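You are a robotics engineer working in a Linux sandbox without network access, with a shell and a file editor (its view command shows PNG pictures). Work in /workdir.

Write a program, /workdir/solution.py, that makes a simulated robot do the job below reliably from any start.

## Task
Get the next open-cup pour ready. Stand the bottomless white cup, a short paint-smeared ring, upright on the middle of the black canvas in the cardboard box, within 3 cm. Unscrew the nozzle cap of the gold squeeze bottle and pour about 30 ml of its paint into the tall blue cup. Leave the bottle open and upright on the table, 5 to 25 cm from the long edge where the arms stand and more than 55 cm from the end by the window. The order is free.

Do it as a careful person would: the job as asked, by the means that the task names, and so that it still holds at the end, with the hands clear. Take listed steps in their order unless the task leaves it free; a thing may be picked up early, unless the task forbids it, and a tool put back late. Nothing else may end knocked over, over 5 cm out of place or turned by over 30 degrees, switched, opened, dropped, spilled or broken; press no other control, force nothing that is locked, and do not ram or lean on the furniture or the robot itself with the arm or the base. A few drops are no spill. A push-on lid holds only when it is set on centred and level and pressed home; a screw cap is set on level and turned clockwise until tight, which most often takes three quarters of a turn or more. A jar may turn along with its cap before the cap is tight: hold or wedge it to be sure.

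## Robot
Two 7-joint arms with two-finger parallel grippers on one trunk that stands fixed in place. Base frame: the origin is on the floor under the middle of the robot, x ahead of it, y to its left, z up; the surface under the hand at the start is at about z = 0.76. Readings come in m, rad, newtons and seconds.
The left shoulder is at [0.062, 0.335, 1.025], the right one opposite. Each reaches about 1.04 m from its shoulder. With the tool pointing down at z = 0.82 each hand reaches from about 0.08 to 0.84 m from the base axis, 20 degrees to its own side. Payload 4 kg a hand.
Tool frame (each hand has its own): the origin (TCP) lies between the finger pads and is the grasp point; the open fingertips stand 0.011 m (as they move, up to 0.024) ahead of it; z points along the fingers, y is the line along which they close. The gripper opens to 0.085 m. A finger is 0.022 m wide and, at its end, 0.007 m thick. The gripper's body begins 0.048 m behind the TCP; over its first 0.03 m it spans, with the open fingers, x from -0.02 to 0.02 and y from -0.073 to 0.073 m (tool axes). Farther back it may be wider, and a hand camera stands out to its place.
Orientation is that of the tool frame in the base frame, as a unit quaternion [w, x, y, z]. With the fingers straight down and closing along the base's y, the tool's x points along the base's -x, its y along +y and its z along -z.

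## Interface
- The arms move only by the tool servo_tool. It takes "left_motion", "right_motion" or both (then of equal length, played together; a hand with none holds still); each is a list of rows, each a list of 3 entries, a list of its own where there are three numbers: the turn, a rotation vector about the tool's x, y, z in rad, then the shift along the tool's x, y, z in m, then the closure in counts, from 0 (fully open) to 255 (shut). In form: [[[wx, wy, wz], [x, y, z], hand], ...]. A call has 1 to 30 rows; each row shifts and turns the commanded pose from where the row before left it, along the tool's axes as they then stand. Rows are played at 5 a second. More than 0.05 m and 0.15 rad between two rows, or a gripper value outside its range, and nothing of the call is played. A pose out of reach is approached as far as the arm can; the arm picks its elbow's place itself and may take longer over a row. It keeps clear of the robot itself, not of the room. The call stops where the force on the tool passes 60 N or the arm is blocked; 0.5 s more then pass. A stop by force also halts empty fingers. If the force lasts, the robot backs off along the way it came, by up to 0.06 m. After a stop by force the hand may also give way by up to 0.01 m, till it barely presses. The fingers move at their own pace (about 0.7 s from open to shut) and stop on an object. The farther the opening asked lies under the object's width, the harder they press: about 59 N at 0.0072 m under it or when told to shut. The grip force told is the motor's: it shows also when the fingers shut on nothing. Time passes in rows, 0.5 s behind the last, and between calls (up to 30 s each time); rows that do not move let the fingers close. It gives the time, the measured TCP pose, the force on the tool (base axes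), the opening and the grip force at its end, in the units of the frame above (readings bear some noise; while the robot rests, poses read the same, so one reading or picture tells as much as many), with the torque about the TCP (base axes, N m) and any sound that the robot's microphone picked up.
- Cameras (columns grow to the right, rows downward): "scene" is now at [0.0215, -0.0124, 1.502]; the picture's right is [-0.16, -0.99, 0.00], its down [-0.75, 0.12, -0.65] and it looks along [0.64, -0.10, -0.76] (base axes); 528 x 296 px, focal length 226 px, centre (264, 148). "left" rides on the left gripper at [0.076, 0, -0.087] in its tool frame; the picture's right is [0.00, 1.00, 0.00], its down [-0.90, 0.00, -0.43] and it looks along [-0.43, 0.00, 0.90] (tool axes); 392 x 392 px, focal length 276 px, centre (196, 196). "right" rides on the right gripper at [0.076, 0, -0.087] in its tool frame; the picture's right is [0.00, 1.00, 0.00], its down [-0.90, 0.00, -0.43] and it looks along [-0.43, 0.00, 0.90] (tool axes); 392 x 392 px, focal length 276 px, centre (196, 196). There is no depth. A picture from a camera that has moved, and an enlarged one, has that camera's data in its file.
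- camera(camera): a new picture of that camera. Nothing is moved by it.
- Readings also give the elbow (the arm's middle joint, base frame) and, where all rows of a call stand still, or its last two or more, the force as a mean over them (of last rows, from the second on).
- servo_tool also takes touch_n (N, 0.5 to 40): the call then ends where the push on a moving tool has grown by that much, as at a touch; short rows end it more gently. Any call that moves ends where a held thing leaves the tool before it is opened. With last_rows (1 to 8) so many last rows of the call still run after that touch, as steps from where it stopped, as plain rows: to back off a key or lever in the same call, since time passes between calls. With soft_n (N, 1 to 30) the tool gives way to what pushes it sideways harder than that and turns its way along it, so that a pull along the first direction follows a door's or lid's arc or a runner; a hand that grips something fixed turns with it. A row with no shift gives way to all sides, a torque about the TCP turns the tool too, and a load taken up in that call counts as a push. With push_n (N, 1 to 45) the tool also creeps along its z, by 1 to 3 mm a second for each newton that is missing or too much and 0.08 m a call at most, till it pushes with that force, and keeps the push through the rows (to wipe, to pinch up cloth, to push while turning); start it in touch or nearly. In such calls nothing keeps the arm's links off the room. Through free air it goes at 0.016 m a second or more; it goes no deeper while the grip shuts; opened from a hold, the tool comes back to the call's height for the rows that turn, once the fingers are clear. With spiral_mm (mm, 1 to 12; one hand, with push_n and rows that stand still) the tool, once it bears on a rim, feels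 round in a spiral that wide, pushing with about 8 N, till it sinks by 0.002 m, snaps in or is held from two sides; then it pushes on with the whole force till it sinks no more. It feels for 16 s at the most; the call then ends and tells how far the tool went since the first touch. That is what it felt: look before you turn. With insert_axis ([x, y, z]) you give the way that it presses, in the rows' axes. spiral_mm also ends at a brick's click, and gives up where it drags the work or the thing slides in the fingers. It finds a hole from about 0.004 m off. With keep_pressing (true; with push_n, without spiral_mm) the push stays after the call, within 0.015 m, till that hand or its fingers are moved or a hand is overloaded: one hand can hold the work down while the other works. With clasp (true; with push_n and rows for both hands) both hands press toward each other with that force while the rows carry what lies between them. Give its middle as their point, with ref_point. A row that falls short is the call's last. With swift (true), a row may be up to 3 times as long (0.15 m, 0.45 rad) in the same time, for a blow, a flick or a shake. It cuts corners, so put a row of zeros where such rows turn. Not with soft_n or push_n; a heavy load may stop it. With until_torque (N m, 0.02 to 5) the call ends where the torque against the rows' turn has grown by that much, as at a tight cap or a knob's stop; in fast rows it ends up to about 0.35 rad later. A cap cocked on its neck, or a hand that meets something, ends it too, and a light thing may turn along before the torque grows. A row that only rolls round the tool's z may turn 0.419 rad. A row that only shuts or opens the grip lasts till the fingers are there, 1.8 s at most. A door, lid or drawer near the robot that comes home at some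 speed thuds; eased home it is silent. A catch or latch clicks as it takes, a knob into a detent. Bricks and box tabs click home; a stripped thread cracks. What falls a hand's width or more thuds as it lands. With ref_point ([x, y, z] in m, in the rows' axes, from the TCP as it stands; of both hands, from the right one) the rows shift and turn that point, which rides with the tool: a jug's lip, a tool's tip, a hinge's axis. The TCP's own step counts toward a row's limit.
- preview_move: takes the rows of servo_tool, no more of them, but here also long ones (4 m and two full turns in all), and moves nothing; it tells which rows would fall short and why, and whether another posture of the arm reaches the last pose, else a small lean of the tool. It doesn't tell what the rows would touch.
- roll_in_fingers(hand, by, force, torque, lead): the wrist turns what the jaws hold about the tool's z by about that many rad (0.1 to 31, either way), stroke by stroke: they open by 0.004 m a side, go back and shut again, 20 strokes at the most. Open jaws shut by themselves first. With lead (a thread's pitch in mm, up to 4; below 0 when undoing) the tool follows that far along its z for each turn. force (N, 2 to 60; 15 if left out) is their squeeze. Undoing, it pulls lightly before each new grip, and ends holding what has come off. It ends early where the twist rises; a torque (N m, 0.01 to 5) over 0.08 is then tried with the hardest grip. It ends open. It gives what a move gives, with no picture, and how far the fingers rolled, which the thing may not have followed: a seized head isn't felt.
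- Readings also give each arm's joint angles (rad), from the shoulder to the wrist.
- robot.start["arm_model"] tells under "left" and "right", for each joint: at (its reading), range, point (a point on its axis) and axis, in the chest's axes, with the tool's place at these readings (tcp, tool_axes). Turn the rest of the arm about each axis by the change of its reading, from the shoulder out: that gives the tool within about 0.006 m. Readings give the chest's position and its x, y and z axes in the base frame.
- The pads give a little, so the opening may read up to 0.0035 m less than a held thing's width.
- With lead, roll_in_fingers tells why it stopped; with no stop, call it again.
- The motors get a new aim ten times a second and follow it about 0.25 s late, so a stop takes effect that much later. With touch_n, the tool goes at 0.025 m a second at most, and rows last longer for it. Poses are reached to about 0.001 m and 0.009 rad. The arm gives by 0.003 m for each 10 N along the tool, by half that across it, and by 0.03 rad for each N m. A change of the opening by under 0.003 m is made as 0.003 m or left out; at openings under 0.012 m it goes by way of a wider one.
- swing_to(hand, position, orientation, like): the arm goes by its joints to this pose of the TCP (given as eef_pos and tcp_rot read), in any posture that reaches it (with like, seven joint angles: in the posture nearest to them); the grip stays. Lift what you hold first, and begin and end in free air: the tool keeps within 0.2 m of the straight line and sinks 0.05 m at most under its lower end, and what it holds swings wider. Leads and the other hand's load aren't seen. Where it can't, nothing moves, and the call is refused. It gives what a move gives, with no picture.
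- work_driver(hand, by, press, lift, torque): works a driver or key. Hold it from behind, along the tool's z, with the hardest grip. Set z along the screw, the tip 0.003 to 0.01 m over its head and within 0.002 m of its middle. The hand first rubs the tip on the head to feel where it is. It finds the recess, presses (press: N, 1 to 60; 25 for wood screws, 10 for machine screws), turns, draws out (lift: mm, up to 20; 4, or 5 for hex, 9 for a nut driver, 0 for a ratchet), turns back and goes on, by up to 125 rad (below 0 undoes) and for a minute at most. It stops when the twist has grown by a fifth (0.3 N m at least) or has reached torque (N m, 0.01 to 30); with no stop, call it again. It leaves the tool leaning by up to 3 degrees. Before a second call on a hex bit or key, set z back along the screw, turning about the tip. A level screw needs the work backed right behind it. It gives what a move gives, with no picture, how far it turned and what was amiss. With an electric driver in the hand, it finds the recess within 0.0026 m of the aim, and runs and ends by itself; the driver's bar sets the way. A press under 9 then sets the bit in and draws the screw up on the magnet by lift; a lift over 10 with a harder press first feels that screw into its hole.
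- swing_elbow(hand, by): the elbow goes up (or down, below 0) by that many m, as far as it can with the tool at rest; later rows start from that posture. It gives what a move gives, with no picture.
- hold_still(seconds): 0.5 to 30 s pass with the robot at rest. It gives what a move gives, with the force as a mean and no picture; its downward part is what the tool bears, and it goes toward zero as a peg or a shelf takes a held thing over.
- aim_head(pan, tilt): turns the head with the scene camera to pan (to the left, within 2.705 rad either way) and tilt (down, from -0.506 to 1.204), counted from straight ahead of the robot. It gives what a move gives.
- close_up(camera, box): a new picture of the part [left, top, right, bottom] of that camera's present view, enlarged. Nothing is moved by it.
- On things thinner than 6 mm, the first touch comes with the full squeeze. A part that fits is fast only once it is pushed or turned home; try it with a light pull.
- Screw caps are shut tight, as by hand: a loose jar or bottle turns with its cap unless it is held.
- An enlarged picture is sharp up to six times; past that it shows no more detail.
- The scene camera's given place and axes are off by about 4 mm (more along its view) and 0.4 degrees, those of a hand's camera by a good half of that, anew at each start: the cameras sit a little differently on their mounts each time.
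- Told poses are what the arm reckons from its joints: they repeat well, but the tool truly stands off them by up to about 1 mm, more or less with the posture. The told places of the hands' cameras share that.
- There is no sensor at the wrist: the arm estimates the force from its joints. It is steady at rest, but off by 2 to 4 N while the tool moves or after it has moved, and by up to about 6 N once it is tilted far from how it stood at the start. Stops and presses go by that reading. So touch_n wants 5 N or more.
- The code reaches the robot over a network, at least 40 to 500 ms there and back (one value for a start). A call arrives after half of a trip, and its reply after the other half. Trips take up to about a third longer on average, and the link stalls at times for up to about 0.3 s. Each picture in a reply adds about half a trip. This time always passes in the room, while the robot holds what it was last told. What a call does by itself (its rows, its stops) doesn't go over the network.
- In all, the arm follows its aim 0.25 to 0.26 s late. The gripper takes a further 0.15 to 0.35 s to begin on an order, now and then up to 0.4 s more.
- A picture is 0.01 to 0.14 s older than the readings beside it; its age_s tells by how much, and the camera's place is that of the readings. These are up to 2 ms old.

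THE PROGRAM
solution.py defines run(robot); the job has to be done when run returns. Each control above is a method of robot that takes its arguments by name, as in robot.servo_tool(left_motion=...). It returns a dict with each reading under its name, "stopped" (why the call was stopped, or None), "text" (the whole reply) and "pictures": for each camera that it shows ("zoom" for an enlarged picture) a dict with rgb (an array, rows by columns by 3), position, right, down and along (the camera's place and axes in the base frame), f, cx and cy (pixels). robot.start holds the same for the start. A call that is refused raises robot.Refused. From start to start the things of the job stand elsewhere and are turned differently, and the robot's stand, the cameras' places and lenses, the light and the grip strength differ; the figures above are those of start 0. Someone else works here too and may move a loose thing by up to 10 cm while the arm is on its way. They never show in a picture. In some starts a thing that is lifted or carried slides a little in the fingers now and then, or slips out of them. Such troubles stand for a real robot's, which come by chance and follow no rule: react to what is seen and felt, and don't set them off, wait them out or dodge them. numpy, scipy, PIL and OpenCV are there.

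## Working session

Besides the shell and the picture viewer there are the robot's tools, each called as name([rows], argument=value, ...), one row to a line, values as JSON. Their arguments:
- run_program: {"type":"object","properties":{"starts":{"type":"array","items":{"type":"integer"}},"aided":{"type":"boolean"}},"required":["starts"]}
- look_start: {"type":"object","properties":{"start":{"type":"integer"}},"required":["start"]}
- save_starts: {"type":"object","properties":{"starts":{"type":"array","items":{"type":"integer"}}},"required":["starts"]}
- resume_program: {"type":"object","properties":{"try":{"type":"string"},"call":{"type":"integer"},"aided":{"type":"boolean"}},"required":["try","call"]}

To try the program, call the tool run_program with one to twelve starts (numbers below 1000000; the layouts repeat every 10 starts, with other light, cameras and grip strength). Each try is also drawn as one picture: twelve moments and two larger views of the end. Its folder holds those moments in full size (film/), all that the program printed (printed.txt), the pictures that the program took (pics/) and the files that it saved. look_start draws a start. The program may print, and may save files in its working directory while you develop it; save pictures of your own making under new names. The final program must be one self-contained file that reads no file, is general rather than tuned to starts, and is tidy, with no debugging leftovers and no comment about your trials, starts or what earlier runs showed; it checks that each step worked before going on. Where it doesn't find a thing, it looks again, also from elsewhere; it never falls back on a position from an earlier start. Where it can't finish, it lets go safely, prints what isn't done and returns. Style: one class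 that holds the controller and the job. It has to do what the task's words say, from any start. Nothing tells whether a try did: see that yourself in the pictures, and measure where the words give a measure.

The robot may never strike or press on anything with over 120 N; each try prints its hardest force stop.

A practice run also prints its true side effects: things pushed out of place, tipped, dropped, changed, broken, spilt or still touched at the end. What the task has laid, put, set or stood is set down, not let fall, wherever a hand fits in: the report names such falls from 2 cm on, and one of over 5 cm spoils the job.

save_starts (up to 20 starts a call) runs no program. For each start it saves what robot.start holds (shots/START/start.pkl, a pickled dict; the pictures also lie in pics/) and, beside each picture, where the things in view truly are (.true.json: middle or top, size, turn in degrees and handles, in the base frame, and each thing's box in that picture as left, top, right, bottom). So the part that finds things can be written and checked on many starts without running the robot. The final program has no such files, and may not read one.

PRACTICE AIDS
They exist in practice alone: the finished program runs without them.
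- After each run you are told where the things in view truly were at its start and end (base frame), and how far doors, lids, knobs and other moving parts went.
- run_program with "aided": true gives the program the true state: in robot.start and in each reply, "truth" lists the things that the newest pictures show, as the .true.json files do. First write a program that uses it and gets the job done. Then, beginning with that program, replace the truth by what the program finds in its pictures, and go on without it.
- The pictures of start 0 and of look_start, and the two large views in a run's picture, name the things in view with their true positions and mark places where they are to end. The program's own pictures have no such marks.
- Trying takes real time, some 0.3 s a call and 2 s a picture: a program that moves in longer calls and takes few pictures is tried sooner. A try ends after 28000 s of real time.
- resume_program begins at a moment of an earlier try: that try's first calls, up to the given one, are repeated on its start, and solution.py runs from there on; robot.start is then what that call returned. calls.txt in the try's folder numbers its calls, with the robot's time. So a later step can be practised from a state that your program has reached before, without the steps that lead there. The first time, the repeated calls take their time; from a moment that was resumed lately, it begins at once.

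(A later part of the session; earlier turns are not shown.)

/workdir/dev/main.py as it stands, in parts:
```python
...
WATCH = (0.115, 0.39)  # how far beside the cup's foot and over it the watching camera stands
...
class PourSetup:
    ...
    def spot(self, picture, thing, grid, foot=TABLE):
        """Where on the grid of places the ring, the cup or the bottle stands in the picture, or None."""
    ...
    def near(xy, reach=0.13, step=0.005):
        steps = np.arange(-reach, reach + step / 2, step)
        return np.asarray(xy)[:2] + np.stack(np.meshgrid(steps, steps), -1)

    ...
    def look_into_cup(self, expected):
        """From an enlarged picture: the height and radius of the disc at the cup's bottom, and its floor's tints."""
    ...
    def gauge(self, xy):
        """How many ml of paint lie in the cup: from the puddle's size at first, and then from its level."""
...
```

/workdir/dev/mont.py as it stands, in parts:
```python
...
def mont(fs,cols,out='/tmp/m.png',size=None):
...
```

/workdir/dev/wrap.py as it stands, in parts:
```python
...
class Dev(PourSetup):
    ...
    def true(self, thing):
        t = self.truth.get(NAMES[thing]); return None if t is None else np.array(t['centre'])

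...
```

run_program(starts=[100,101,102,103,104,105,106,107,108,109])

```text
start 100: the program ran to its end; ended at 296 s after 161 calls; force stops 0; side effects: none; picture: runs/021_start100/film.png
truly, at the start (base frame, m): bottomless plastic cup middle [0.386, 0.329, 0.779], turned -85.0 degrees; wet black canvas middle [0.918, 0.047, 0.827], turned -48.0 degrees; gold paint bottle middle [0.437, -0.163, 0.839], turned 24.0 degrees; blue rinsing cup middle [0.44, 0.029, 0.815], turned -139.0 degrees; table front edge top [0.405, -0.15, 0.76], turned -90.0 degrees; gold paint bottle nozzle cap middle [0.437, -0.163, 0.928], turned 24.0 degrees
truly, at the end (base frame, m): bottomless plastic cup middle [0.916, 0.051, 0.868], turned -43.0 degrees; wet black canvas middle [0.918, 0.047, 0.827], turned -47.0 degrees; gold paint bottle middle [0.426, -0.083, 0.839], turned 35.0 degrees; blue rinsing cup middle [0.44, 0.029, 0.815], turned -139.0 degrees; table front edge top [0.405, -0.15, 0.76], turned -90.0 degrees; black paint bottle nozzle cap middle [0.7, -0.502, 0.978], turned -105.0 degrees; black paint bottle middle [0.7, -0.502, 0.864], turned -105.0 degrees; white mixing cup middle [0.65, -0.61, 0.808], turned -90.0 degrees
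truly, parts that move: paint spinner turns from 0 (shut) to 360 (open) degrees: -0 at the start, -0 to 0.7 on the way, 0.6 at the end
The blue cup holds about 29 ml.
The job is done.

start 101: the program ran to its end; ended at 357 s after 182 calls; force stops 0; side effects: none; picture: runs/021_start101/film.png
truly, at the start (base frame, m): bottomless plastic cup middle [0.442, 0.029, 0.779], turned 128.0 degrees; wet black canvas middle [0.917, -0.053, 0.827], turned -48.0 degrees; gold paint bottle middle [0.447, -0.452, 0.839], turned 21.0 degrees; blue rinsing cup middle [0.371, -0.135, 0.815], turned 165.0 degrees; table front edge top [0.405, -0.25, 0.76], turned -90.0 degrees; gold paint bottle nozzle cap middle [0.447, -0.452, 0.928], turned 21.0 degrees; cardboard splash box middle [0.897, -0.025, 0.871], turned -90.0 degrees
truly, at the end (base frame, m): bottomless plastic cup middle [0.913, -0.05, 0.868], turned 179.0 degrees; wet black canvas middle [0.917, -0.054, 0.827], turned -50.0 degrees; gold paint bottle middle [0.424, -0.243, 0.839], turned 45.0 degrees; blue rinsing cup middle [0.371, -0.135, 0.815], turned 165.0 degrees; table front edge top [0.405, -0.25, 0.76], turned -90.0 degrees; black paint bottle nozzle cap middle [0.7, -0.609, 0.978], turned -105.0 degrees; black paint bottle middle [0.7, -0.609, 0.864], turned -105.0 degrees
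truly, parts that move: paint spinner turns from 0 (shut) to 360 (open) degrees: -0 at the start, -2.1 to -0 on the way, -2.1 at the end
The blue cup holds about 31 ml.
The job is done.

start 102: the program ran to its end; ended at 324 s after 188 calls; force stops 0; side effects: none; picture: runs/021_start102/film.png
truly, at the start (base frame, m): bottomless plastic cup middle [0.467, 0.422, 0.779], turned -177.0 degrees; wet black canvas middle [0.917, -0.003, 0.827], turned -48.0 degrees; gold paint bottle middle [0.458, -0.101, 0.839], turned 74.0 degrees; blue rinsing cup middle [0.322, 0.12, 0.815], turned -85.0 degrees; table front edge top [0.405, -0.2, 0.76], turned -90.0 degrees; gold paint bottle nozzle cap middle [0.458, -0.101, 0.928], turned 74.0 degrees
truly, at the end (base frame, m): bottomless plastic cup middle [0.914, 0.002, 0.868], turned -156.0 degrees; wet black canvas middle [0.918, -0.004, 0.827], turned -48.0 degrees; gold paint bottle middle [0.454, 0.102, 0.839], turned 76.0 degrees; blue rinsing cup middle [0.322, 0.12, 0.815], turned -85.0 degrees; table front edge top [0.405, -0.2, 0.76], turned -90.0 degrees; black paint bottle nozzle cap middle [0.7, -0.457, 0.978], turned -105.0 degrees; black paint bottle middle [0.7, -0.457, 0.864], turned -105.0 degrees; gold paint bottle nozzle cap middle [0.417, 0.279, 0.783], turned 34.0 degrees
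truly, parts that move: paint spinner turns from 0 (shut) to 360 (open) degrees: -0 at the start, -0.3 to -0 on the way, -0.3 at the end
pour: the bottle slipped out of the fingers
The blue cup holds about 29 ml.
The job is done.

start 103: the program ran to its end; ended at 288 s after 160 calls; force stops 0; side effects: none; picture: runs/021_start103/film.png
truly, at the start (base frame, m): bottomless plastic cup middle [0.384, 0.336, 0.779], turned 76.0 degrees; wet black canvas middle [0.918, 0.047, 0.827], turned -48.0 degrees; gold paint bottle middle [0.362, -0.232, 0.839], turned 98.0 degrees; blue rinsing cup middle [0.388, 0.067, 0.815], turned 172.0 degrees; table front edge top [0.405, -0.15, 0.76], turned -90.0 degrees; gold paint bottle nozzle cap middle [0.362, -0.232, 0.928], turned 98.0 degrees
truly, at the end (base frame, m): bottomless plastic cup middle [0.919, 0.05, 0.868], turned 117.0 degrees; wet black canvas middle [0.918, 0.047, 0.827], turned -48.0 degrees; gold paint bottle middle [0.425, -0.051, 0.839], turned 105.0 degrees; blue rinsing cup middle [0.388, 0.067, 0.815], turned 172.0 degrees; table front edge top [0.405, -0.15, 0.76], turned -90.0 degrees; black paint bottle nozzle cap middle [0.661, -0.45, 0.978], turned -105.0 degrees; black paint bottle middle [0.661, -0.45, 0.864], turned -105.0 degrees; white mixing cup middle [0.65, -0.61, 0.808], turned -90.0 degrees; gold paint bottle nozzle cap middle [0.374, 0.238, 0.783], turned 22.0 degrees
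truly, parts that move: paint spinner turns from 0 (shut) to 360 (open) degrees: -0 at the start, -0.3 to -0 on the way, -0.3 at the end
The blue cup holds about 29 ml.
The job is done.

start 104: the program ran to its end; ended at 470 s after 231 calls; force stops 0; side effects: none; picture: runs/021_start104/film.png
truly, at the start (base frame, m): bottomless plastic cup middle [0.554, 0.163, 0.779], turned -152.0 degrees; wet black canvas middle [0.968, -0.003, 0.827], turned -48.0 degrees; gold paint bottle middle [0.404, -0.318, 0.839], turned -131.0 degrees; blue rinsing cup middle [0.38, -0.013, 0.815], turned -179.0 degrees; table front edge top [0.455, -0.2, 0.76], turned -90.0 degrees; gold paint bottle nozzle cap middle [0.404, -0.318, 0.928], turned -131.0 degrees
truly, at the end (base frame, m): bottomless plastic cup middle [0.969, -0.003, 0.868], turned 176.0 degrees; wet black canvas middle [0.968, -0.003, 0.827], turned -48.0 degrees; gold paint bottle middle [0.476, -0.107, 0.839], turned -135.0 degrees; blue rinsing cup middle [0.38, -0.013, 0.815], turned -179.0 degrees; table front edge top [0.455, -0.2, 0.76], turned -90.0 degrees; black paint bottle nozzle cap middle [0.75, -0.448, 0.978], turned -105.0 degrees; black paint bottle middle [0.75, -0.448, 0.864], turned -105.0 degrees
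truly, parts that move: paint spinner turns from 0 (shut) to 360 (open) degrees: -0 at the start, -0 to 0.2 on the way, 0.1 at the end
pour: the bottle has slid in the fingers, or its mouth is not seen
pour: the bottle slipped out of the fingers
The blue cup holds about 29 ml.
The job is done.

start 105: the program ran to its end; ended at 276 s after 177 calls; force stops 0; side effects: none; picture: runs/021_start105/film.png
truly, at the start (base frame, m): bottomless plastic cup middle [0.288, 0.269, 0.779], turned -170.0 degrees; wet black canvas middle [0.867, -0.053, 0.827], turned -48.0 degrees; gold paint bottle middle [0.413, -0.493, 0.839], turned 146.0 degrees; blue rinsing cup middle [0.359, -0.11, 0.815], turned -48.0 degrees; table front edge top [0.355, -0.25, 0.76], turned -90.0 degrees; gold paint bottle nozzle cap middle [0.413, -0.493, 0.928], turned 146.0 degrees; black paint bottle nozzle cap middle [0.692, -0.55, 0.978], turned -105.0 degrees; black paint bottle middle [0.692, -0.55, 0.864], turned -105.0 degrees
truly, at the end (base frame, m): bottomless plastic cup middle [0.868, -0.052, 0.868], turned -96.0 degrees; wet black canvas middle [0.867, -0.054, 0.827], turned -48.0 degrees; gold paint bottle middle [0.375, -0.218, 0.839], turned 170.0 degrees; blue rinsing cup middle [0.359, -0.11, 0.815], turned -48.0 degrees; table front edge top [0.355, -0.25, 0.76], turned -90.0 degrees; black paint bottle nozzle cap middle [0.692, -0.55, 0.978], turned -105.0 degrees; black paint bottle middle [0.692, -0.55, 0.864], turned -105.0 degrees
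truly, parts that move: paint spinner turns from 0 (shut) to 360 (open) degrees: -0 at the start, -0.7 to -0 on the way, -0.7 at the end
The blue cup holds about 29 ml.
The job is done.

start 106: the program ran to its end; ended at 415 s after 199 calls; force stops 0; side effects: none; picture: runs/021_start106/film.png
truly, at the start (base frame, m): bottomless plastic cup middle [0.449, 0.114, 0.779], turned -105.0 degrees; wet black canvas middle [0.868, 0.047, 0.827], turned -48.0 degrees; gold paint bottle middle [0.341, -0.166, 0.839], turned 20.0 degrees; blue rinsing cup middle [0.261, 0.194, 0.815], turned 112.0 degrees; gold paint bottle nozzle cap middle [0.341, -0.166, 0.928], turned 20.0 degrees
truly, at the end (base frame, m): bottomless plastic cup middle [0.87, 0.049, 0.868], turned -153.0 degrees; wet black canvas middle [0.868, 0.046, 0.827], turned -48.0 degrees; gold paint bottle middle [0.405, 0.187, 0.839], turned 15.0 degrees; blue rinsing cup middle [0.261, 0.194, 0.815], turned 112.0 degrees; table front edge top [0.355, -0.15, 0.76], turned -90.0 degrees; black paint bottle nozzle cap middle [0.65, -0.494, 0.978], turned -105.0 degrees; black paint bottle middle [0.65, -0.494, 0.864], turned -105.0 degrees; gold paint bottle nozzle cap middle [0.366, 0.397, 0.783], turned -34.0 degrees; white mixing cup middle [0.6, -0.61, 0.808], turned -90.0 degrees
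truly, parts that move: paint spinner turns from 0 (shut) to 360 (open) degrees: -0 at the start, -0.4 to -0 on the way, -0.4 at the end
pour: the bottle has slid in the fingers, or its mouth is not seen
The blue cup holds about 29 ml.
The job is done.

start 107: the program ran to its end; ended at 317 s after 152 calls; force stops 0; side effects: none; picture: runs/021_start107/film.png
truly, at the start (base frame, m): bottomless plastic cup middle [0.311, 0.228, 0.779], turned 114.0 degrees; wet black canvas middle [0.918, 0.047, 0.827], turned -48.0 degrees; gold paint bottle middle [0.503, 0.001, 0.839], turned 133.0 degrees; blue rinsing cup middle [0.33, 0.336, 0.815], turned 85.0 degrees; table front edge top [0.405, -0.15, 0.76], turned -90.0 degrees; gold paint bottle nozzle cap middle [0.503, 0.001, 0.928], turned 133.0 degrees; black paint bottle nozzle cap middle [0.7, -0.36, 0.978], turned -105.0 degrees; black paint bottle middle [0.7, -0.36, 0.864], turned -105.0 degrees
truly, at the end (base frame, m): bottomless plastic cup middle [0.921, 0.045, 0.868], turned 26.0 degrees; wet black canvas middle [0.918, 0.047, 0.827], turned -48.0 degrees; gold paint bottle middle [0.457, 0.288, 0.839], turned 164.0 degrees; blue rinsing cup middle [0.33, 0.336, 0.815], turned 85.0 degrees; table front edge top [0.405, -0.15, 0.76], turned -90.0 degrees; black paint bottle nozzle cap middle [0.7, -0.36, 0.978], turned -105.0 degrees; black paint bottle middle [0.7, -0.36, 0.864], turned -105.0 degrees; white mixing cup middle [0.65, -0.61, 0.808], turned -90.0 degrees
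truly, parts that move: paint spinner turns from 0 (shut) to 360 (open) degrees: -0 at the start, -0.3 to -0 on the way, -0.2 at the end
The blue cup holds about 29 ml.
The job is done.

start 108: the program ran to its end; ended at 332 s after 188 calls; force stops 0; side effects: none; picture: runs/021_start108/film.png
truly, at the start (base frame, m): bottomless plastic cup middle [0.406, 0.308, 0.779], turned 42.0 degrees; wet black canvas middle [0.867, -0.003, 0.827], turned -48.0 degrees; gold paint bottle middle [0.356, -0.217, 0.839], turned 89.0 degrees; blue rinsing cup middle [0.315, -0.016, 0.815], turned 110.0 degrees; table front edge top [0.355, -0.2, 0.76], turned -90.0 degrees; gold paint bottle nozzle cap middle [0.356, -0.217, 0.928], turned 89.0 degrees
truly, at the end (base frame, m): bottomless plastic cup middle [0.866, 0.0, 0.868], turned 80.0 degrees; wet black canvas middle [0.868, -0.003, 0.827], turned -46.0 degrees; gold paint bottle middle [0.376, -0.124, 0.839], turned 105.0 degrees; blue rinsing cup middle [0.315, -0.016, 0.815], turned 110.0 degrees; table front edge top [0.355, -0.2, 0.76], turned -90.0 degrees; black paint bottle nozzle cap middle [0.65, -0.531, 0.978], turned -105.0 degrees; black paint bottle middle [0.65, -0.531, 0.864], turned -105.0 degrees; white mixing cup middle [0.6, -0.66, 0.808], turned -90.0 degrees
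truly, parts that move: paint spinner turns from 0 (shut) to 360 (open) degrees: -0 at the start, -0 to 1.2 on the way, 1.2 at the end
pour: the bottle has slid in the fingers, or its mouth is not seen
The blue cup holds about 29 ml.
The job is done.

start 109: the program ran to its end; ended at 295 s after 180 calls; force stops 0; side effects: none; picture: runs/021_start109/film.png
truly, at the start (base frame, m): bottomless plastic cup middle [0.463, 0.165, 0.779], turned 156.0 degrees; wet black canvas middle [0.868, 0.047, 0.827], turned -48.0 degrees; gold paint bottle middle [0.33, -0.369, 0.839], turned 70.0 degrees; blue rinsing cup middle [0.456, -0.128, 0.815], turned -1.0 degrees; table front edge top [0.355, -0.15, 0.76], turned -90.0 degrees; gold paint bottle nozzle cap middle [0.33, -0.369, 0.928], turned 70.0 degrees; black paint bottle nozzle cap middle [0.562, -0.45, 0.978], turned -105.0 degrees; black paint bottle middle [0.562, -0.45, 0.864], turned -105.0 degrees
truly, at the end (base frame, m): bottomless plastic cup middle [0.87, 0.048, 0.868], turned 117.0 degrees; wet black canvas middle [0.868, 0.047, 0.827], turned -47.0 degrees; gold paint bottle middle [0.313, -0.149, 0.839], turned 79.0 degrees; blue rinsing cup middle [0.456, -0.128, 0.815], turned -1.0 degrees; table front edge top [0.355, -0.15, 0.76], turned -90.0 degrees; black paint bottle nozzle cap middle [0.562, -0.45, 0.978], turned -105.0 degrees; black paint bottle middle [0.562, -0.45, 0.864], turned -105.0 degrees; white mixing cup middle [0.6, -0.61, 0.808], turned -90.0 degrees; turquoise paint bottle nozzle cap middle [0.802, -0.51, 0.928], turned -102.0 degrees
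truly, parts that move: paint spinner turns from 0 (shut) to 360 (open) degrees: -0 at the start, -0 to 0.5 on the way, 0.4 at the end
The blue cup holds about 30 ml.
The job is done.
```

```bash
cd /workdir/runs; ls 021_start102 021_start102/pics | head -80; sed -n 95,190p 021_start102/calls.txt | cut -c1-200
```

```text
021_start102:
calls.txt
film
film.png
pics
printed.txt
solution.py

021_start102/pics:
000_left.json
000_left.png
000_right.json
000_right.png
000_scene.json
000_scene.png
007_scene.json
007_scene.png
008_scene.json
008_scene.png
009_zoom.json
009_zoom.png
010_scene.json
010_scene.png
011_zoom.json
011_zoom.png
012_scene.json
012_scene.png
013_zoom.json
013_zoom.png
014_scene.json
014_scene.png
015_zoom.json
015_zoom.png
016_scene.json
016_scene.png
021_left.json
021_left.png
023_left.json
023_left.png
039_left.json
039_left.png
049_left.json
049_left.png
051_left.json
051_left.png
054_scene.json
054_scene.png
055_zoom.json
055_zoom.png
056_scene.json
056_scene.png
061_right.json
061_right.png
063_right.json
063_right.png
068_right.json
068_right.png
080_scene.json
080_scene.png
087_right.json
087_right.png
088_right.json
088_right.png
089_right.json
089_right.png
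090_scene.json
090_scene.png
094_left.json
094_left.png
102_scene.json
102_scene.png
103_zoom.json
103_zoom.png
104_scene.json
104_scene.png
108_right.json
108_right.png
110_right.json
110_right.png
115_right.json
95 215.1 s camera
96 216.1 s camera
97 218.9 s swing_to
98 219.1 s camera
99 220.7 s servo_tool
100 222.6 s servo_tool
101 225.3 s servo_tool
102 227.5 s swing_elbow
103 227.7 s camera
104 229.8 s servo_tool
105 230.1 s camera
106 231.2 s servo_tool
107 233.6 s servo_tool
108 233.9 s camera
109 234.8 s close_up
110 236.1 s servo_tool
111 236.3 s close_up
112 237.5 s servo_tool
113 237.8 s close_up
114 239.0 s servo_tool
115 239.2 s close_up
116 240.4 s servo_tool
117 240.6 s close_up
118 241.8 s servo_tool
119 242.1 s close_up
120 243.2 s servo_tool
121 243.5 s close_up
122 244.6 s servo_tool
123 244.9 s close_up
124 246.1 s servo_tool
125 246.3 s close_up
126 247.5 s servo_tool
127 247.8 s close_up
128 248.9 s servo_tool
129 249.1 s close_up
130 250.3 s servo_tool
131 250.5 s close_up
132 251.7 s servo_tool
133 252.0 s close_up
134 253.1 s servo_tool
135 253.4 s close_up
136 254.6 s servo_tool
137 254.9 s close_up
138 256.1 s servo_tool
139 256.3 s close_up
140 257.4 s servo_tool
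141 257.7 s close_up
142 258.9 s servo_tool
143 259.2 s close_up
144 260.4 s servo_tool
145 260.6 s close_up
146 261.7 s servo_tool
147 262.0 s close_up
148 263.1 s servo_tool
149 263.3 s close_up
150 264.5 s servo_tool
151 264.7 s close_up
152 265.9 s servo_tool
153 266.2 s close_up
154 267.3 s servo_tool
155 267.6 s close_up
156 268.7 s servo_tool
157 269.0 s close_up
158 270.1 s servo_tool
159 270.3 s close_up
160 271.6 s servo_tool
161 271.9 s close_up
162 274.2 s servo_tool
163 277.5 s hold_still
164 277.7 s close_up
165 282.2 s servo_tool
166 285.5 s hold_still
167 285.8 s close_up
168 292.3 s servo_tool
169 295.6 s hold_still
170 295.9 s close_up
171 298.9 s servo_tool
172 299.2 s camera
173 301.2 s servo_tool
174 303.6 s swing_to
175 303.9 s camera
176 305.9 s servo_tool
177 308.0 s servo_tool
178 309.1 s servo_tool
179 309.4 s camera
180 312.7 s servo_tool
181 314.0 s servo_tool
182 315.6 s servo_tool
183 317.3 s servo_tool
184 317.6 s camera
185 320.3 s servo_tool
186 324.2 s swing_to
```

View /workdir/runs/021_start102/film.png

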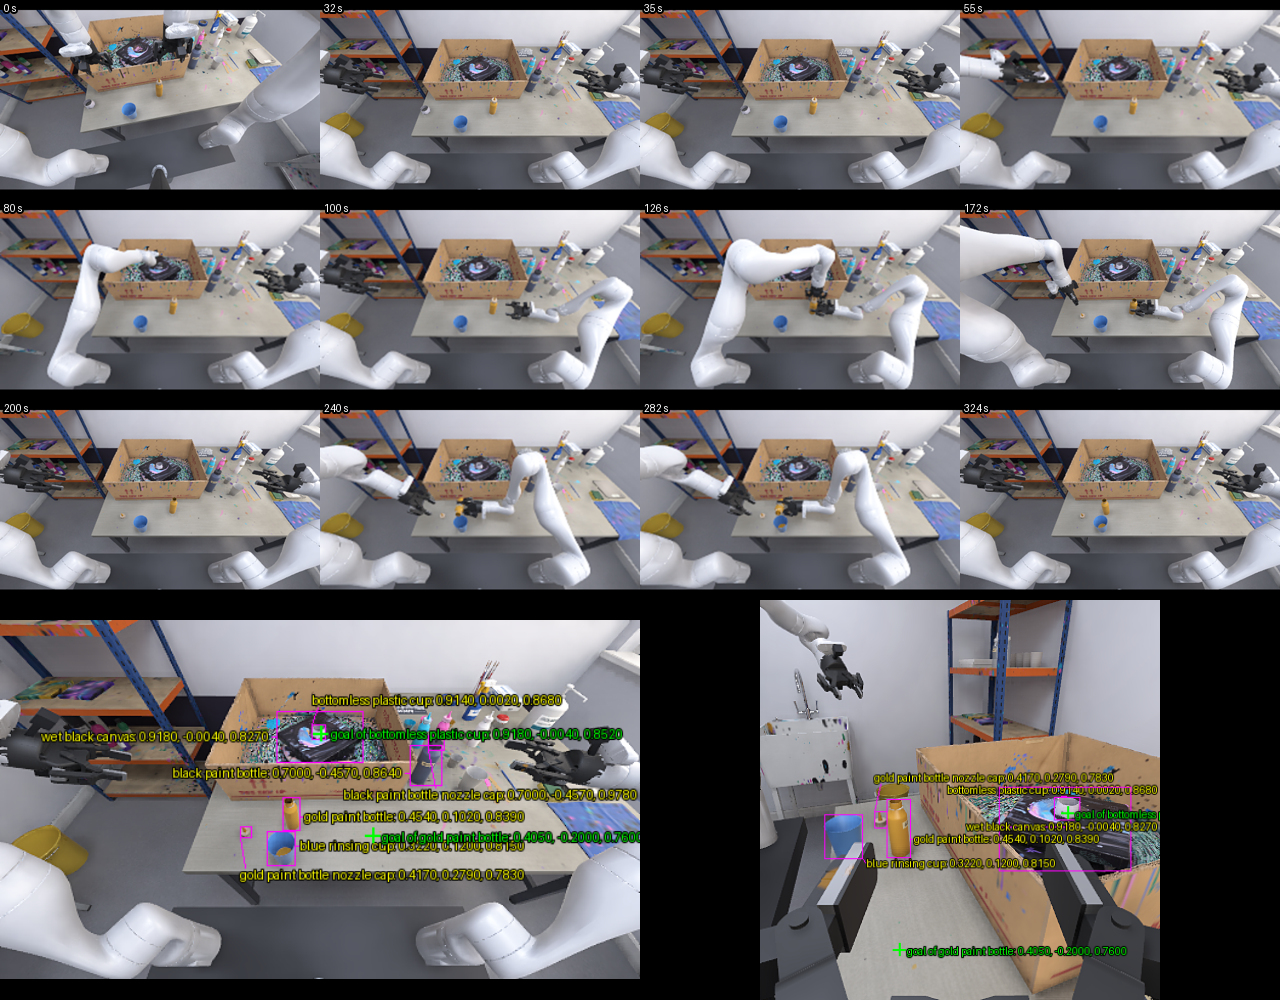

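```bash
cd /workdir/runs; head -3 021_start102/calls.txt; sed -n 60,98p 021_start102/calls.txt | tr '\n' ';'; echo; ls 021_start102/pics/*.png | xargs -n1 basename | tr '\n' ' '; echo; echo; sed -n 60,140p 021_start104/calls.txt | tr '\n' ';'; echo;  ls 021_start104/pics/*.png | xargs -n1 basename | tr '\n' ' '; cat 021_start102/pics/094_left.json; cat /workdir/dev/mont.py
```

```text
1 12.3 s swing_to
2 13.2 s servo_tool
3 29.5 s swing_to
60 128.6 s servo_tool;61 155.2 s roll_in_fingers;62 156.8 s servo_tool;63 157.1 s camera;64 160.3 s servo_tool;65 162.6 s servo_tool;66 165.7 s servo_tool;67 167.2 s servo_tool;68 169.2 s servo_tool;69 169.4 s camera;70 170.4 s camera;71 171.4 s camera;72 172.4 s camera;73 174.4 s servo_tool;74 185.5 s swing_to;75 185.7 s camera;76 188.0 s servo_tool;77 189.4 s servo_tool;78 192.1 s swing_to;79 193.6 s servo_tool;80 195.6 s servo_tool;81 199.0 s swing_to;82 199.2 s camera;83 199.8 s close_up;84 200.2 s camera;85 201.3 s servo_tool;86 204.3 s servo_tool;87 206.4 s servo_tool;88 206.7 s camera;89 208.2 s servo_tool;90 208.5 s camera;91 210.7 s servo_tool;92 212.9 s servo_tool;93 213.9 s servo_tool;94 214.2 s camera;95 215.1 s camera;96 216.1 s camera;97 218.9 s swing_to;98 219.1 s camera;
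000_left.png 000_right.png 000_scene.png 007_scene.png 008_scene.png 009_zoom.png 010_scene.png 011_zoom.png 012_scene.png 013_zoom.png 014_scene.png 015_zoom.png 016_scene.png 021_left.png 023_left.png 039_left.png 049_left.png 051_left.png 054_scene.png 055_zoom.png 056_scene.png 061_right.png 063_right.png 068_right.png 080_scene.png 087_right.png 088_right.png 089_right.png 090_scene.png 094_left.png 102_scene.png 103_zoom.png 104_scene.png 108_right.png 110_right.png 115_right.png 116_right.png 117_scene.png 119_left.png 125_right.png 127_left.png 130_right.png 131_zoom.png 133_zoom.png 135_zoom.png 137_zoom.png 140_zoom.png 142_zoom.png 144_zoom.png 146_zoom.png 148_zoom.png 150_zoom.png 152_zoom.png 154_zoom.png 156_zoom.png 159_zoom.png 161_zoom.png 163_zoom.png 165_zoom.png 167_zoom.png 169_zoom.png 171_zoom.png 173_zoom.png 175_zoom.png 177_zoom.png 180_zoom.png 182_zoom.png 184_zoom.png 186_zoom.png 189_zoom.png 193_zoom.png 196_zoom.png 199_right.png 202_scene.png 206_right.png 211_right.png 

60 140.4 s servo_tool;61 142.3 s servo_tool;62 142.7 s camera;63 145.2 s servo_tool;64 147.4 s servo_tool;65 148.5 s servo_tool;66 148.9 s camera;67 160.0 s swing_to;68 163.3 s servo_tool;69 165.0 s servo_tool;70 168.0 s servo_tool;71 170.0 s servo_tool;72 171.2 s servo_tool;73 197.5 s roll_in_fingers;74 199.3 s servo_tool;75 199.6 s camera;76 203.0 s servo_tool;77 205.4 s servo_tool;78 208.7 s servo_tool;79 210.4 s servo_tool;80 212.4 s servo_tool;81 212.9 s camera;82 213.9 s camera;83 214.9 s camera;84 215.8 s camera;85 218.0 s servo_tool;86 227.9 s swing_to;87 228.2 s camera;88 230.9 s servo_tool;89 233.0 s servo_tool;90 235.5 s servo_tool;91 235.9 s camera;92 238.2 s servo_tool;93 238.6 s camera;94 239.9 s servo_tool;95 242.4 s servo_tool;96 242.8 s camera;97 246.0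 s servo_tool;98 247.6 s servo_tool;99 251.4 s swing_to;100 251.8 s camera;101 252.8 s camera;102 255.1 s servo_tool;103 257.4 s servo_tool;104 259.3 s servo_tool;105 259.7 s camera;106 261.9 s servo_tool;107 263.4 s servo_tool;108 265.3 s servo_tool;109 267.2 s servo_tool;110 267.5 s camera;111 270.0 s servo_tool;112 272.4 s servo_tool;113 273.6 s servo_tool;114 274.0 s camera;115 275.1 s camera;116 276.2 s camera;117 280.3 s swing_to;118 280.7 s camera;119 282.5 s servo_tool;120 285.9 s swing_to;121 287.6 s servo_tool;122 290.2 s servo_tool;123 293.7 s swing_to;124 294.1 s camera;125 294.8 s close_up;126 295.4 s camera;127 297.4 s servo_tool;128 300.5 s servo_tool;129 302.6 s servo_tool;130 303.0 s camera;131 304.7 s servo_tool;132 305.1 s camera;133 307.4 s servo_tool;134 309.8 s servo_tool;135 310.9 s servo_tool;136 311.3 s camera;137 312.4 s camera;138 313.3 s camera;139 325.9 s swing_to;140 326.3 s camera;
000_left.png 000_right.png 000_scene.png 007_scene.png 008_scene.png 009_zoom.png 010_scene.png 011_zoom.png 012_scene.png 013_zoom.png 014_scene.png 015_zoom.png 016_scene.png 021_left.png 024_left.png 038_left.png 047_left.png 049_left.png 053_scene.png 054_zoom.png 055_scene.png 060_right.png 062_right.png 067_right.png 068_scene.png 074_right.png 079_right.png 083_right.png 095_scene.png 102_right.png 103_right.png 104_right.png 105_scene.png 109_left.png 113_right.png 115_left.png 119_right.png 123_right.png 124_scene.png 128_right.png 134_right.png 138_right.png 139_right.png 140_scene.png 142_left.png 149_scene.png 150_zoom.png 151_scene.png 155_right.png 157_right.png 161_right.png 163_right.png 164_scene.png 166_left.png 172_right.png 174_left.png 177_right.png 178_zoom.png 180_zoom.png 182_zoom.png 184_zoom.png 187_zoom.png 189_zoom.png 191_zoom.png 193_zoom.png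 195_zoom.png 197_zoom.png 199_zoom.png 201_zoom.png 203_zoom.png 205_zoom.png 208_zoom.png 210_zoom.png 212_zoom.png 214_zoom.png 216_zoom.png 218_zoom.png 220_zoom.png 222_zoom.png 224_zoom.png 226_zoom.png 228_zoom.png 232_zoom.png 235_zoom.png 239_zoom.png 242_zoom.png 245_zoom.png 248_right.png 251_scene.png 255_right.png 260_right.png {"position": [0.3216, 0.2325, 1.2496], "right": [-1.0, -0.0006, 0.0006], "down": [-0.0006, 0.9871, -0.1602], "along": [-0.0005, -0.1602, -0.9871], "f": 275.6, "cx": 196.0, "cy": 196.0, "age_s": 0.044}import sys,cv2,numpy as np
def mont(fs,cols,out='/tmp/m.png',size=None):
    ims=[cv2.imread(f) if isinstance(f,str) else f for f in fs]
    if size: ims=[cv2.resize(i,None,fx=size/max(i.shape[:2]),fy=size/max(i.shape[:2]),interpolation=cv2.INTER_AREA) for i in ims]
    h=max(i.shape[0] for i in ims);w=max(i.shape[1] for i in ims)
    rows=(len(ims)+cols-1)//cols
    M=np.zeros((rows*h,cols*w,3),np.uint8)
    for k,i in enumerate(ims):
        y,x=k//cols*h,k%cols*w; M[y:y+i.shape[0],x:x+i.shape[1]]=i
        if isinstance(fs[k],str): cv2.putText(M,fs[k].split('/')[-1][:-4],(x+3,y+12),0,0.4,(0,0,255),1)
    cv2.imwrite(out,M)
if __name__=='__main__':
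    a=sys.argv[1].split(':'); mont(sys.argv[2:],int(a[0]),size=int(a[1]) if len(a)>1 else None)
```

```bash
cd /workdir/runs; for s in 106 108; do ls 021_start$s/pics/*right.png | xargs -n1 basename | tr '\n' ' '; echo; done; cd 021_start104/pics; python /workdir/dev/mont.py 5:300 104_right.png 113_right.png 119_right.png 123_right.png 128_right.png 134_right.png 138_right.png 139_right.png 142_left.png 155_right.png 161_right.png 172_right.png 177_right.png 245_zoom.png 260_right.png
```

```text
000_right.png 061_right.png 063_right.png 068_right.png 087_right.png 088_right.png 089_right.png 102_right.png 107_right.png 112_right.png 119_right.png 125_right.png 129_right.png 130_right.png 137_right.png 143_right.png 212_right.png 219_right.png 223_right.png 225_right.png 
000_right.png 059_right.png 061_right.png 066_right.png 085_right.png 086_right.png 087_right.png 097_right.png 103_right.png 108_right.png 113_right.png 120_right.png 124_right.png 125_right.png 133_right.png 138_right.png 197_right.png 205_right.png 211_right.png 
```

View /tmp/m.png

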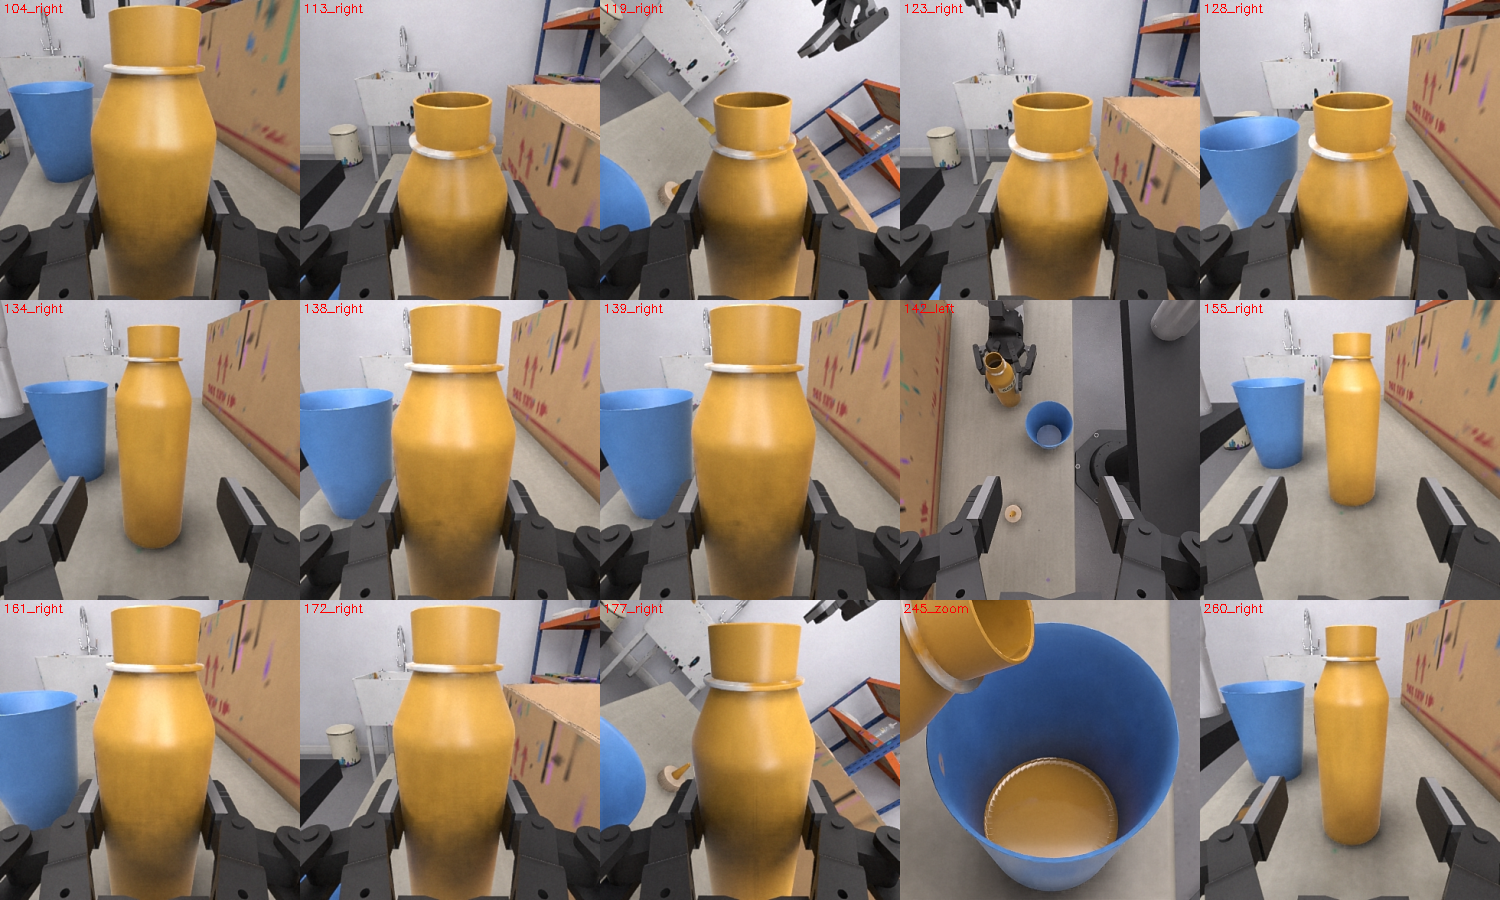

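```bash
cd /workdir/runs; a=021_start106/pics; b=021_start108/pics; python /workdir/dev/mont.py 6:250 $a/089_right.png $a/102_right.png $a/107_right.png $a/119_right.png $a/129_right.png $a/143_right.png $b/087_right.png $b/097_right.png $b/103_right.png $b/113_right.png $b/124_right.png $b/138_right.png 021_start102/pics/089_right.png 021_start102/pics/094_left.png 021_start102/pics/102_scene.png 021_start102/pics/103_zoom.png 021_start102/pics/108_right.png 021_start102/pics/196_zoom.png; for s in 100 101 102 103 104 105 106 107 108 109; do cat 021_start$s/printed.txt | head -5; done
```

```text
The blue cup holds about 29 ml.
The job is done.
The blue cup holds about 31 ml.
The job is done.
pour: the bottle slipped out of the fingers
The blue cup holds about 29 ml.
The job is done.
The blue cup holds about 29 ml.
The job is done.
pour: the bottle has slid in the fingers, or its mouth is not seen
pour: the bottle slipped out of the fingers
The blue cup holds about 29 ml.
The job is done.
The blue cup holds about 29 ml.
The job is done.
pour: the bottle has slid in the fingers, or its mouth is not seen
The blue cup holds about 29 ml.
The job is done.
The blue cup holds about 29 ml.
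The job is done.
pour: the bottle has slid in the fingers, or its mouth is not seen
The blue cup holds about 29 ml.
The job is done.
The blue cup holds about 30 ml.
The job is done.
```

View /tmp/m.png

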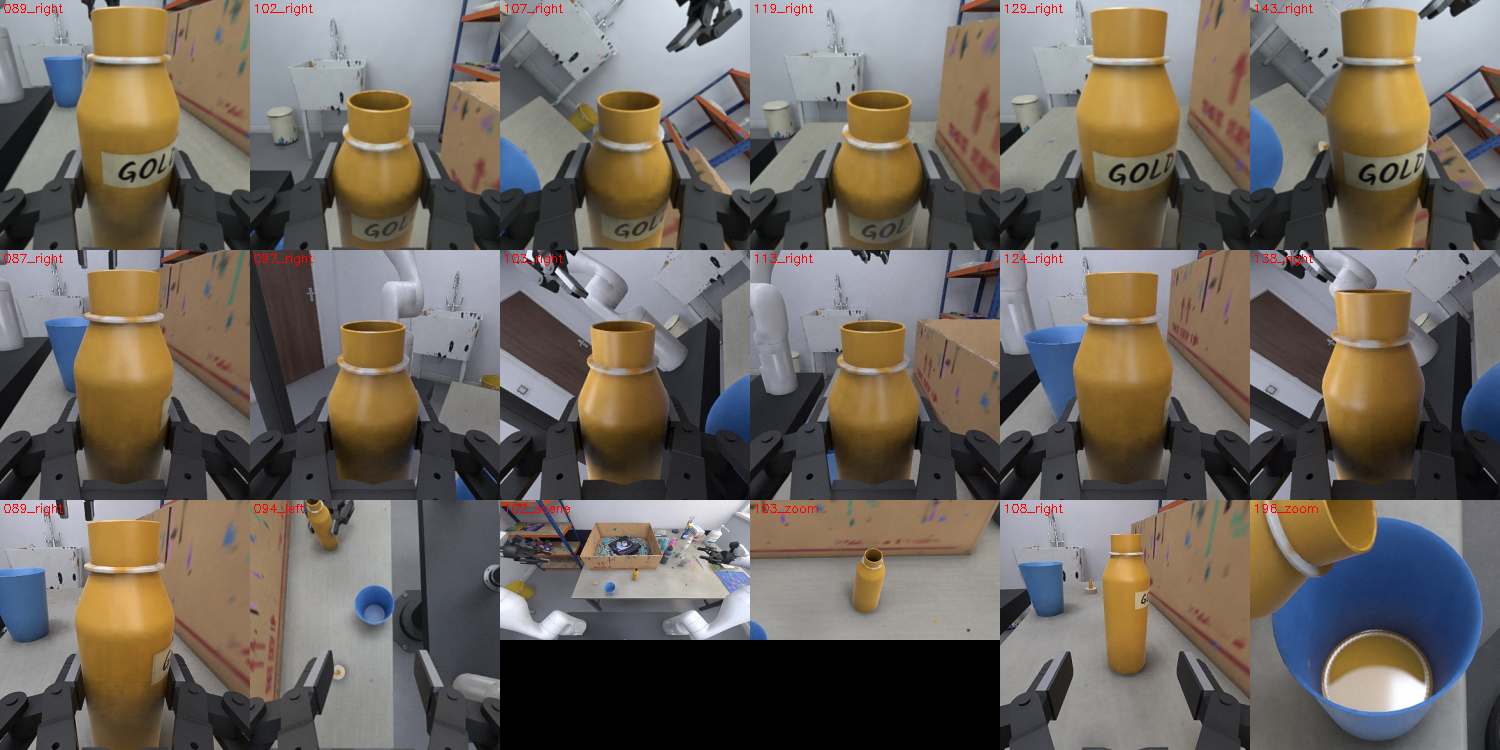

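```bash
cd /workdir/dev; cat > t14.py <<'P'
# replay the gauge on a plain run's zoom pictures
import sys,glob,json,re,cv2
from main import *
np.set_printoptions(precision=2,suppress=True,linewidth=200)
class R: start=None
def load(f):
    p={k:(np.array(v) if isinstance(v,list) else v) for k,v in json.load(open(f[:-4]+'.json')).items()}
    p['rgb']=cv2.imread(f)[:,:,::-1].copy(); return p
class J(PourSetup):
    def zoom(s,*a): return s.pic
last=[]
for d in sys.argv[1:]:
    fs=[f for f in sorted(glob.glob(d+'/pics/*_zoom.png')) if load(f)['position'][2]<1.3]
    j=J(R); out=[]
    p=load(fs[0]); 
    # cup: WATCH[0] from the camera, along its view
    lf=[f for f in sorted(glob.glob(d+'/pics/*_left.png')) if f<fs[0]][-1]; q=load(lf)
    h=q['along'][:2]/np.linalg.norm(q['along'][:2]); g=q['position'][:2]+WATCH[0]*h
    xy=j.spot(q,'cup',j.near(g,0.05))
    j.pic=p; disc,t=j.look_into_cup(xy); j.empty=np.r_[disc,np.median(t)]
    print(d,'empty',j.empty*[1000,1000,1],j.last_share)
    for f in fs[1:]:
        j.pic=load(f)
        try:
            disc,t=j.look_into_cup(xy); v=j.gauge(xy); out.append('%.1f'%v)
        except RuntimeError as e: out.append('X')
    print('  ',' '.join(out)); print('   last',(disc-j.empty[:2])*1000,j.last_share)
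    last+= [fs[0],fs[-1]]
from mont import mont
mont(last,min(len(last),10) if len(last)>4 else 4,size=392 if len(last)<=4 else 190)
P
python t14.py ../runs/021_start1*
```

```text
../runs/021_start100 empty [761.22  29.32   0.2 ] (array([ 0.18, -0.94]), 0.93, array([761.22,  29.32,   0.08]), 1.0)
   0.0 0.0 0.0 0.0 0.0 0.0 0.0 0.0 0.0 0.0 0.0 0.0 0.0 0.0 4.4 9.0 13.4 14.8 15.6 16.0 16.0 16.0 16.0 17.4 24.0 27.5 27.2 28.8
   last [11.15  1.83] (array([ 0.19, -0.93]), 0.82, array([772.37,  31.15,  -0.08]), 1.0)
../runs/021_start101 empty [761.19  29.16   0.23] (array([-0.13, -1.04]), 0.88, array([761.19,  29.16,  -0.03]), 1.0)
   0.0 0.0 0.0 0.0 0.0 0.0 0.0 0.0 0.0 0.0 0.0 0.0 0.0 0.0 5.2 6.4 8.4 10.9 14.1 16.0 18.7 19.7 22.8 27.1 27.1 25.7 28.0 28.5 31.0
   last [11.88  1.69] (array([-0.12, -1.02]), 0.93, array([773.06,  30.85,  -0.11]), 1.0)
../runs/021_start102 empty [762.19  29.16   0.26] (array([-0.21, -0.73]), 0.78, array([762.19,  29.16,  -0.35]), 1.0)
   0.0 0.0 0.0 0.0 0.0 0.0 0.0 0.0 0.0 0.0 0.0 0.0 0.0 0.0 3.6 5.4 11.0 15.9 16.0 16.0 16.0 16.0 16.0 18.1 21.2 22.9 25.9 25.8 29.5
   last [11.36  1.93] (array([-0.23, -0.81]), 0.75, array([773.55,  31.09,  -0.45]), 1.0)
../runs/021_start103 empty [761.16  29.45   0.17] (array([-0.02, -0.36]), 0.88, array([761.16,  29.45,  -0.09]), 1.0)
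   0.0 0.0 0.0 0.0 0.0 0.0 0.0 0.0 0.0 0.0 0.0 0.0 0.0 0.0 6.8 15.9 16.0 16.0 16.0 16.0 16.0 19.1 21.6 25.0 26.8 27.1 28.5
   last [11.02  1.78] (array([-0.02, -0.37]), 0.76, array([772.18,  31.24,  -0.21]), 1.0)
../runs/021_start104 empty [762.92  29.21   0.18] (array([-0.21, -0.56]), 0.85, array([762.92,  29.21,  -0.34]), 1.0)
   0.0 0.0 0.0 0.0 0.0 0.0 0.0 0.0 0.0 0.0 0.0 0.0 0.0 0.0 2.3 6.8 11.2 15.1 16.0 16.0 16.0 17.8 21.3 24.2 27.8 28.2 27.7 28.5 29.0
   last [11.21  1.93] (array([-0.2 , -0.57]), 0.81, array([774.13,  31.14,  -0.4 ]), 1.0)
../runs/021_start105 empty [762.89  29.18   0.21] (array([-0.08, -0.13]), 0.86, array([762.89,  29.18,  -0.34]), 1.0)
   0.0 0.0 0.0 0.0 0.0 0.0 0.0 0.0 0.0 0.0 0.0 0.0 0.0 0.0 2.0 6.3 10.2 14.1 15.0 15.2 15.2 15.2 15.2 15.9 16.0 16.0 17.9 24.0 27.4 29.3
   last [11.3  1.8] (array([-0.16, -0.15]), 0.85, array([774.19,  30.98,  -0.37]), 1.0)
../runs/021_start106 empty [760.43  29.76   0.2 ] (array([ 0.1 , -0.38]), 0.84, array([760.43,  29.76,   0.03]), 1.0)
   0.0 0.0 0.0 0.0 0.0 0.0 0.0 0.0 0.0 0.0 0.0 0.0 0.0 0.0 1.6 6.0 9.5 14.3 16.0 16.0 18.1 18.6 22.9 27.5 27.4 26.6 28.7 28.9
   last [11.18  1.82] (array([ 0.12, -0.36]), 0.9, array([771.61,  31.59,  -0.06]), 1.0)
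../runs/021_start107 empty [762.34  29.42   0.15] (array([ 0.07, -0.39]), 0.9, array([762.34,  29.42,  -0.06]), 1.0)
   0.0 0.0 0.0 0.0 0.0 0.0 0.0 0.0 0.0 0.0 0.0 0.0 0.0 0.0 2.0 7.0 11.0 14.2 16.0 16.0 17.2 16.8 21.3 26.3 28.8
   last [11.13  1.79] (array([ 0.09, -0.37]), 0.89, array([773.48,  31.21,  -0.2 ]), 1.0)
../runs/021_start108 empty [763.35  28.95   0.28] (array([ 0.71, -0.47]), 1.0, array([763.35,  28.95,   0.3 ]), 1.0)
   0.0 0.0 0.0 0.0 0.0 0.0 0.0 0.0 0.0 0.0 0.0 0.0 0.0 0.0 0.1 7.2 14.3 15.9 16.8 17.5 16.6 17.9 19.5 21.6 24.9 28.7
   last [11.12  1.59] (array([ 0.67, -0.4 ]), 0.97, array([774.47,  30.54,   0.25]), 1.0)
../runs/021_start109 empty [759.81  29.72   0.26] (array([-0.53, -0.36]), 0.94, array([759.81,  29.72,  -0.16]), 1.0)
   0.0 0.0 0.0 0.0 0.0 0.0 0.0 0.0 0.0 0.0 0.0 0.0 0.0 0.0 3.8 9.3 12.7 13.7 14.5 15.0 15.0 14.8 15.9 16.1 19.8 20.2 24.3 27.9 27.6 27.9 29.6
   last [11.4   1.91] (array([-0.51, -0.34]), 0.86, array([771.21,  31.63,  -0.26]), 1.0)
```

View /tmp/m.png

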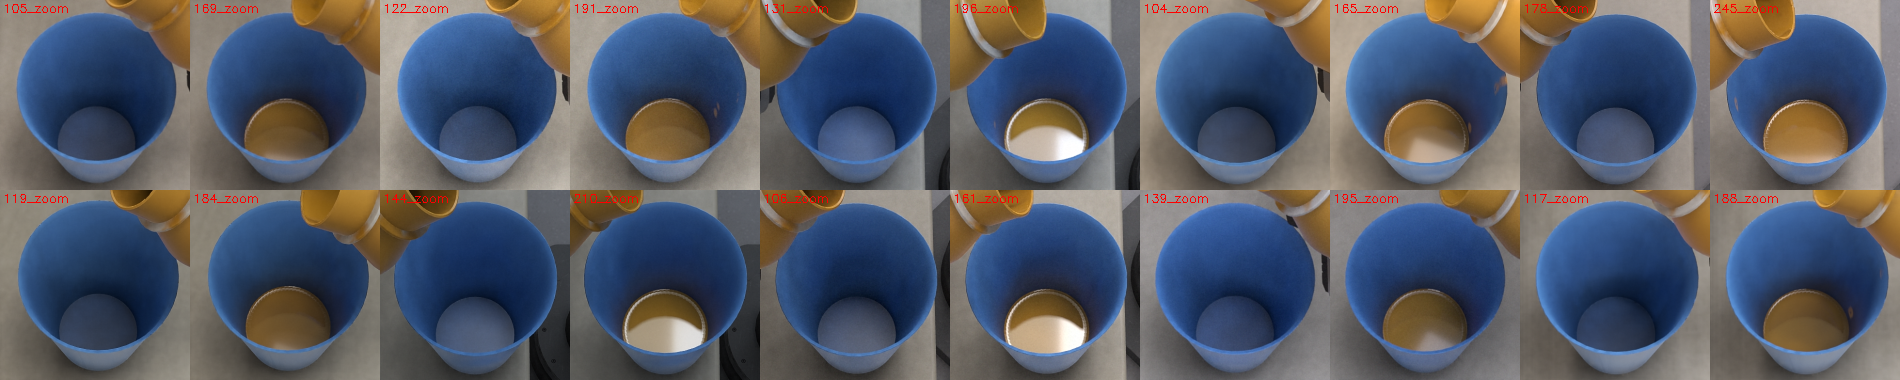

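```bash
cd /workdir; ls shots | head -40 | tr '\n' ' '; python - <<'P'
import json,glob
seen=set()
for f in sorted(glob.glob('shots/*/pics/000_scene.true.json'))[:12]:
    t=json.load(open(f)); t=t if isinstance(t,list) else t.get('things',t)
    for x in t:
        if 'table' in x['name']: print(f,x)
P
```

```text
0 1 10 11 12 13 14 15 16 17 18 19 2 3 4 5 6 7 8 9 shots/0/pics/000_scene.true.json {'name': 'table front edge', 'top': [0.405, -0.15, 0.76], 'size': [1.24, 0.25], 'yaw': -90.0}
shots/1/pics/000_scene.true.json {'name': 'table front edge', 'top': [0.405, -0.25, 0.76], 'size': [1.24, 0.25], 'yaw': -90.0}
shots/10/pics/000_scene.true.json {'name': 'table front edge', 'top': [0.405, -0.15, 0.76], 'size': [1.24, 0.25], 'yaw': -90.0}
shots/11/pics/000_scene.true.json {'name': 'table front edge', 'top': [0.405, -0.25, 0.76], 'size': [1.24, 0.25], 'yaw': -90.0}
shots/12/pics/000_scene.true.json {'name': 'table front edge', 'top': [0.405, -0.2, 0.76], 'size': [1.24, 0.25], 'yaw': -90.0}
shots/13/pics/000_scene.true.json {'name': 'table front edge', 'top': [0.405, -0.15, 0.76], 'size': [1.24, 0.25], 'yaw': -90.0}
shots/14/pics/000_scene.true.json {'name': 'table front edge', 'top': [0.455, -0.2, 0.76], 'size': [1.24, 0.25], 'yaw': -90.0}
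shots/15/pics/000_scene.true.json {'name': 'table front edge', 'top': [0.355, -0.25, 0.76], 'size': [1.24, 0.25], 'yaw': -90.0}
shots/17/pics/000_scene.true.json {'name': 'table front edge', 'top': [0.405, -0.15, 0.76], 'size': [1.24, 0.25], 'yaw': -90.0}
shots/18/pics/000_scene.true.json {'name': 'table front edge', 'top': [0.355, -0.2, 0.76], 'size': [1.24, 0.25], 'yaw': -90.0}
shots/19/pics/000_scene.true.json {'name': 'table front edge', 'top': [0.355, -0.15, 0.76], 'size': [1.24, 0.25], 'yaw': -90.0}
```

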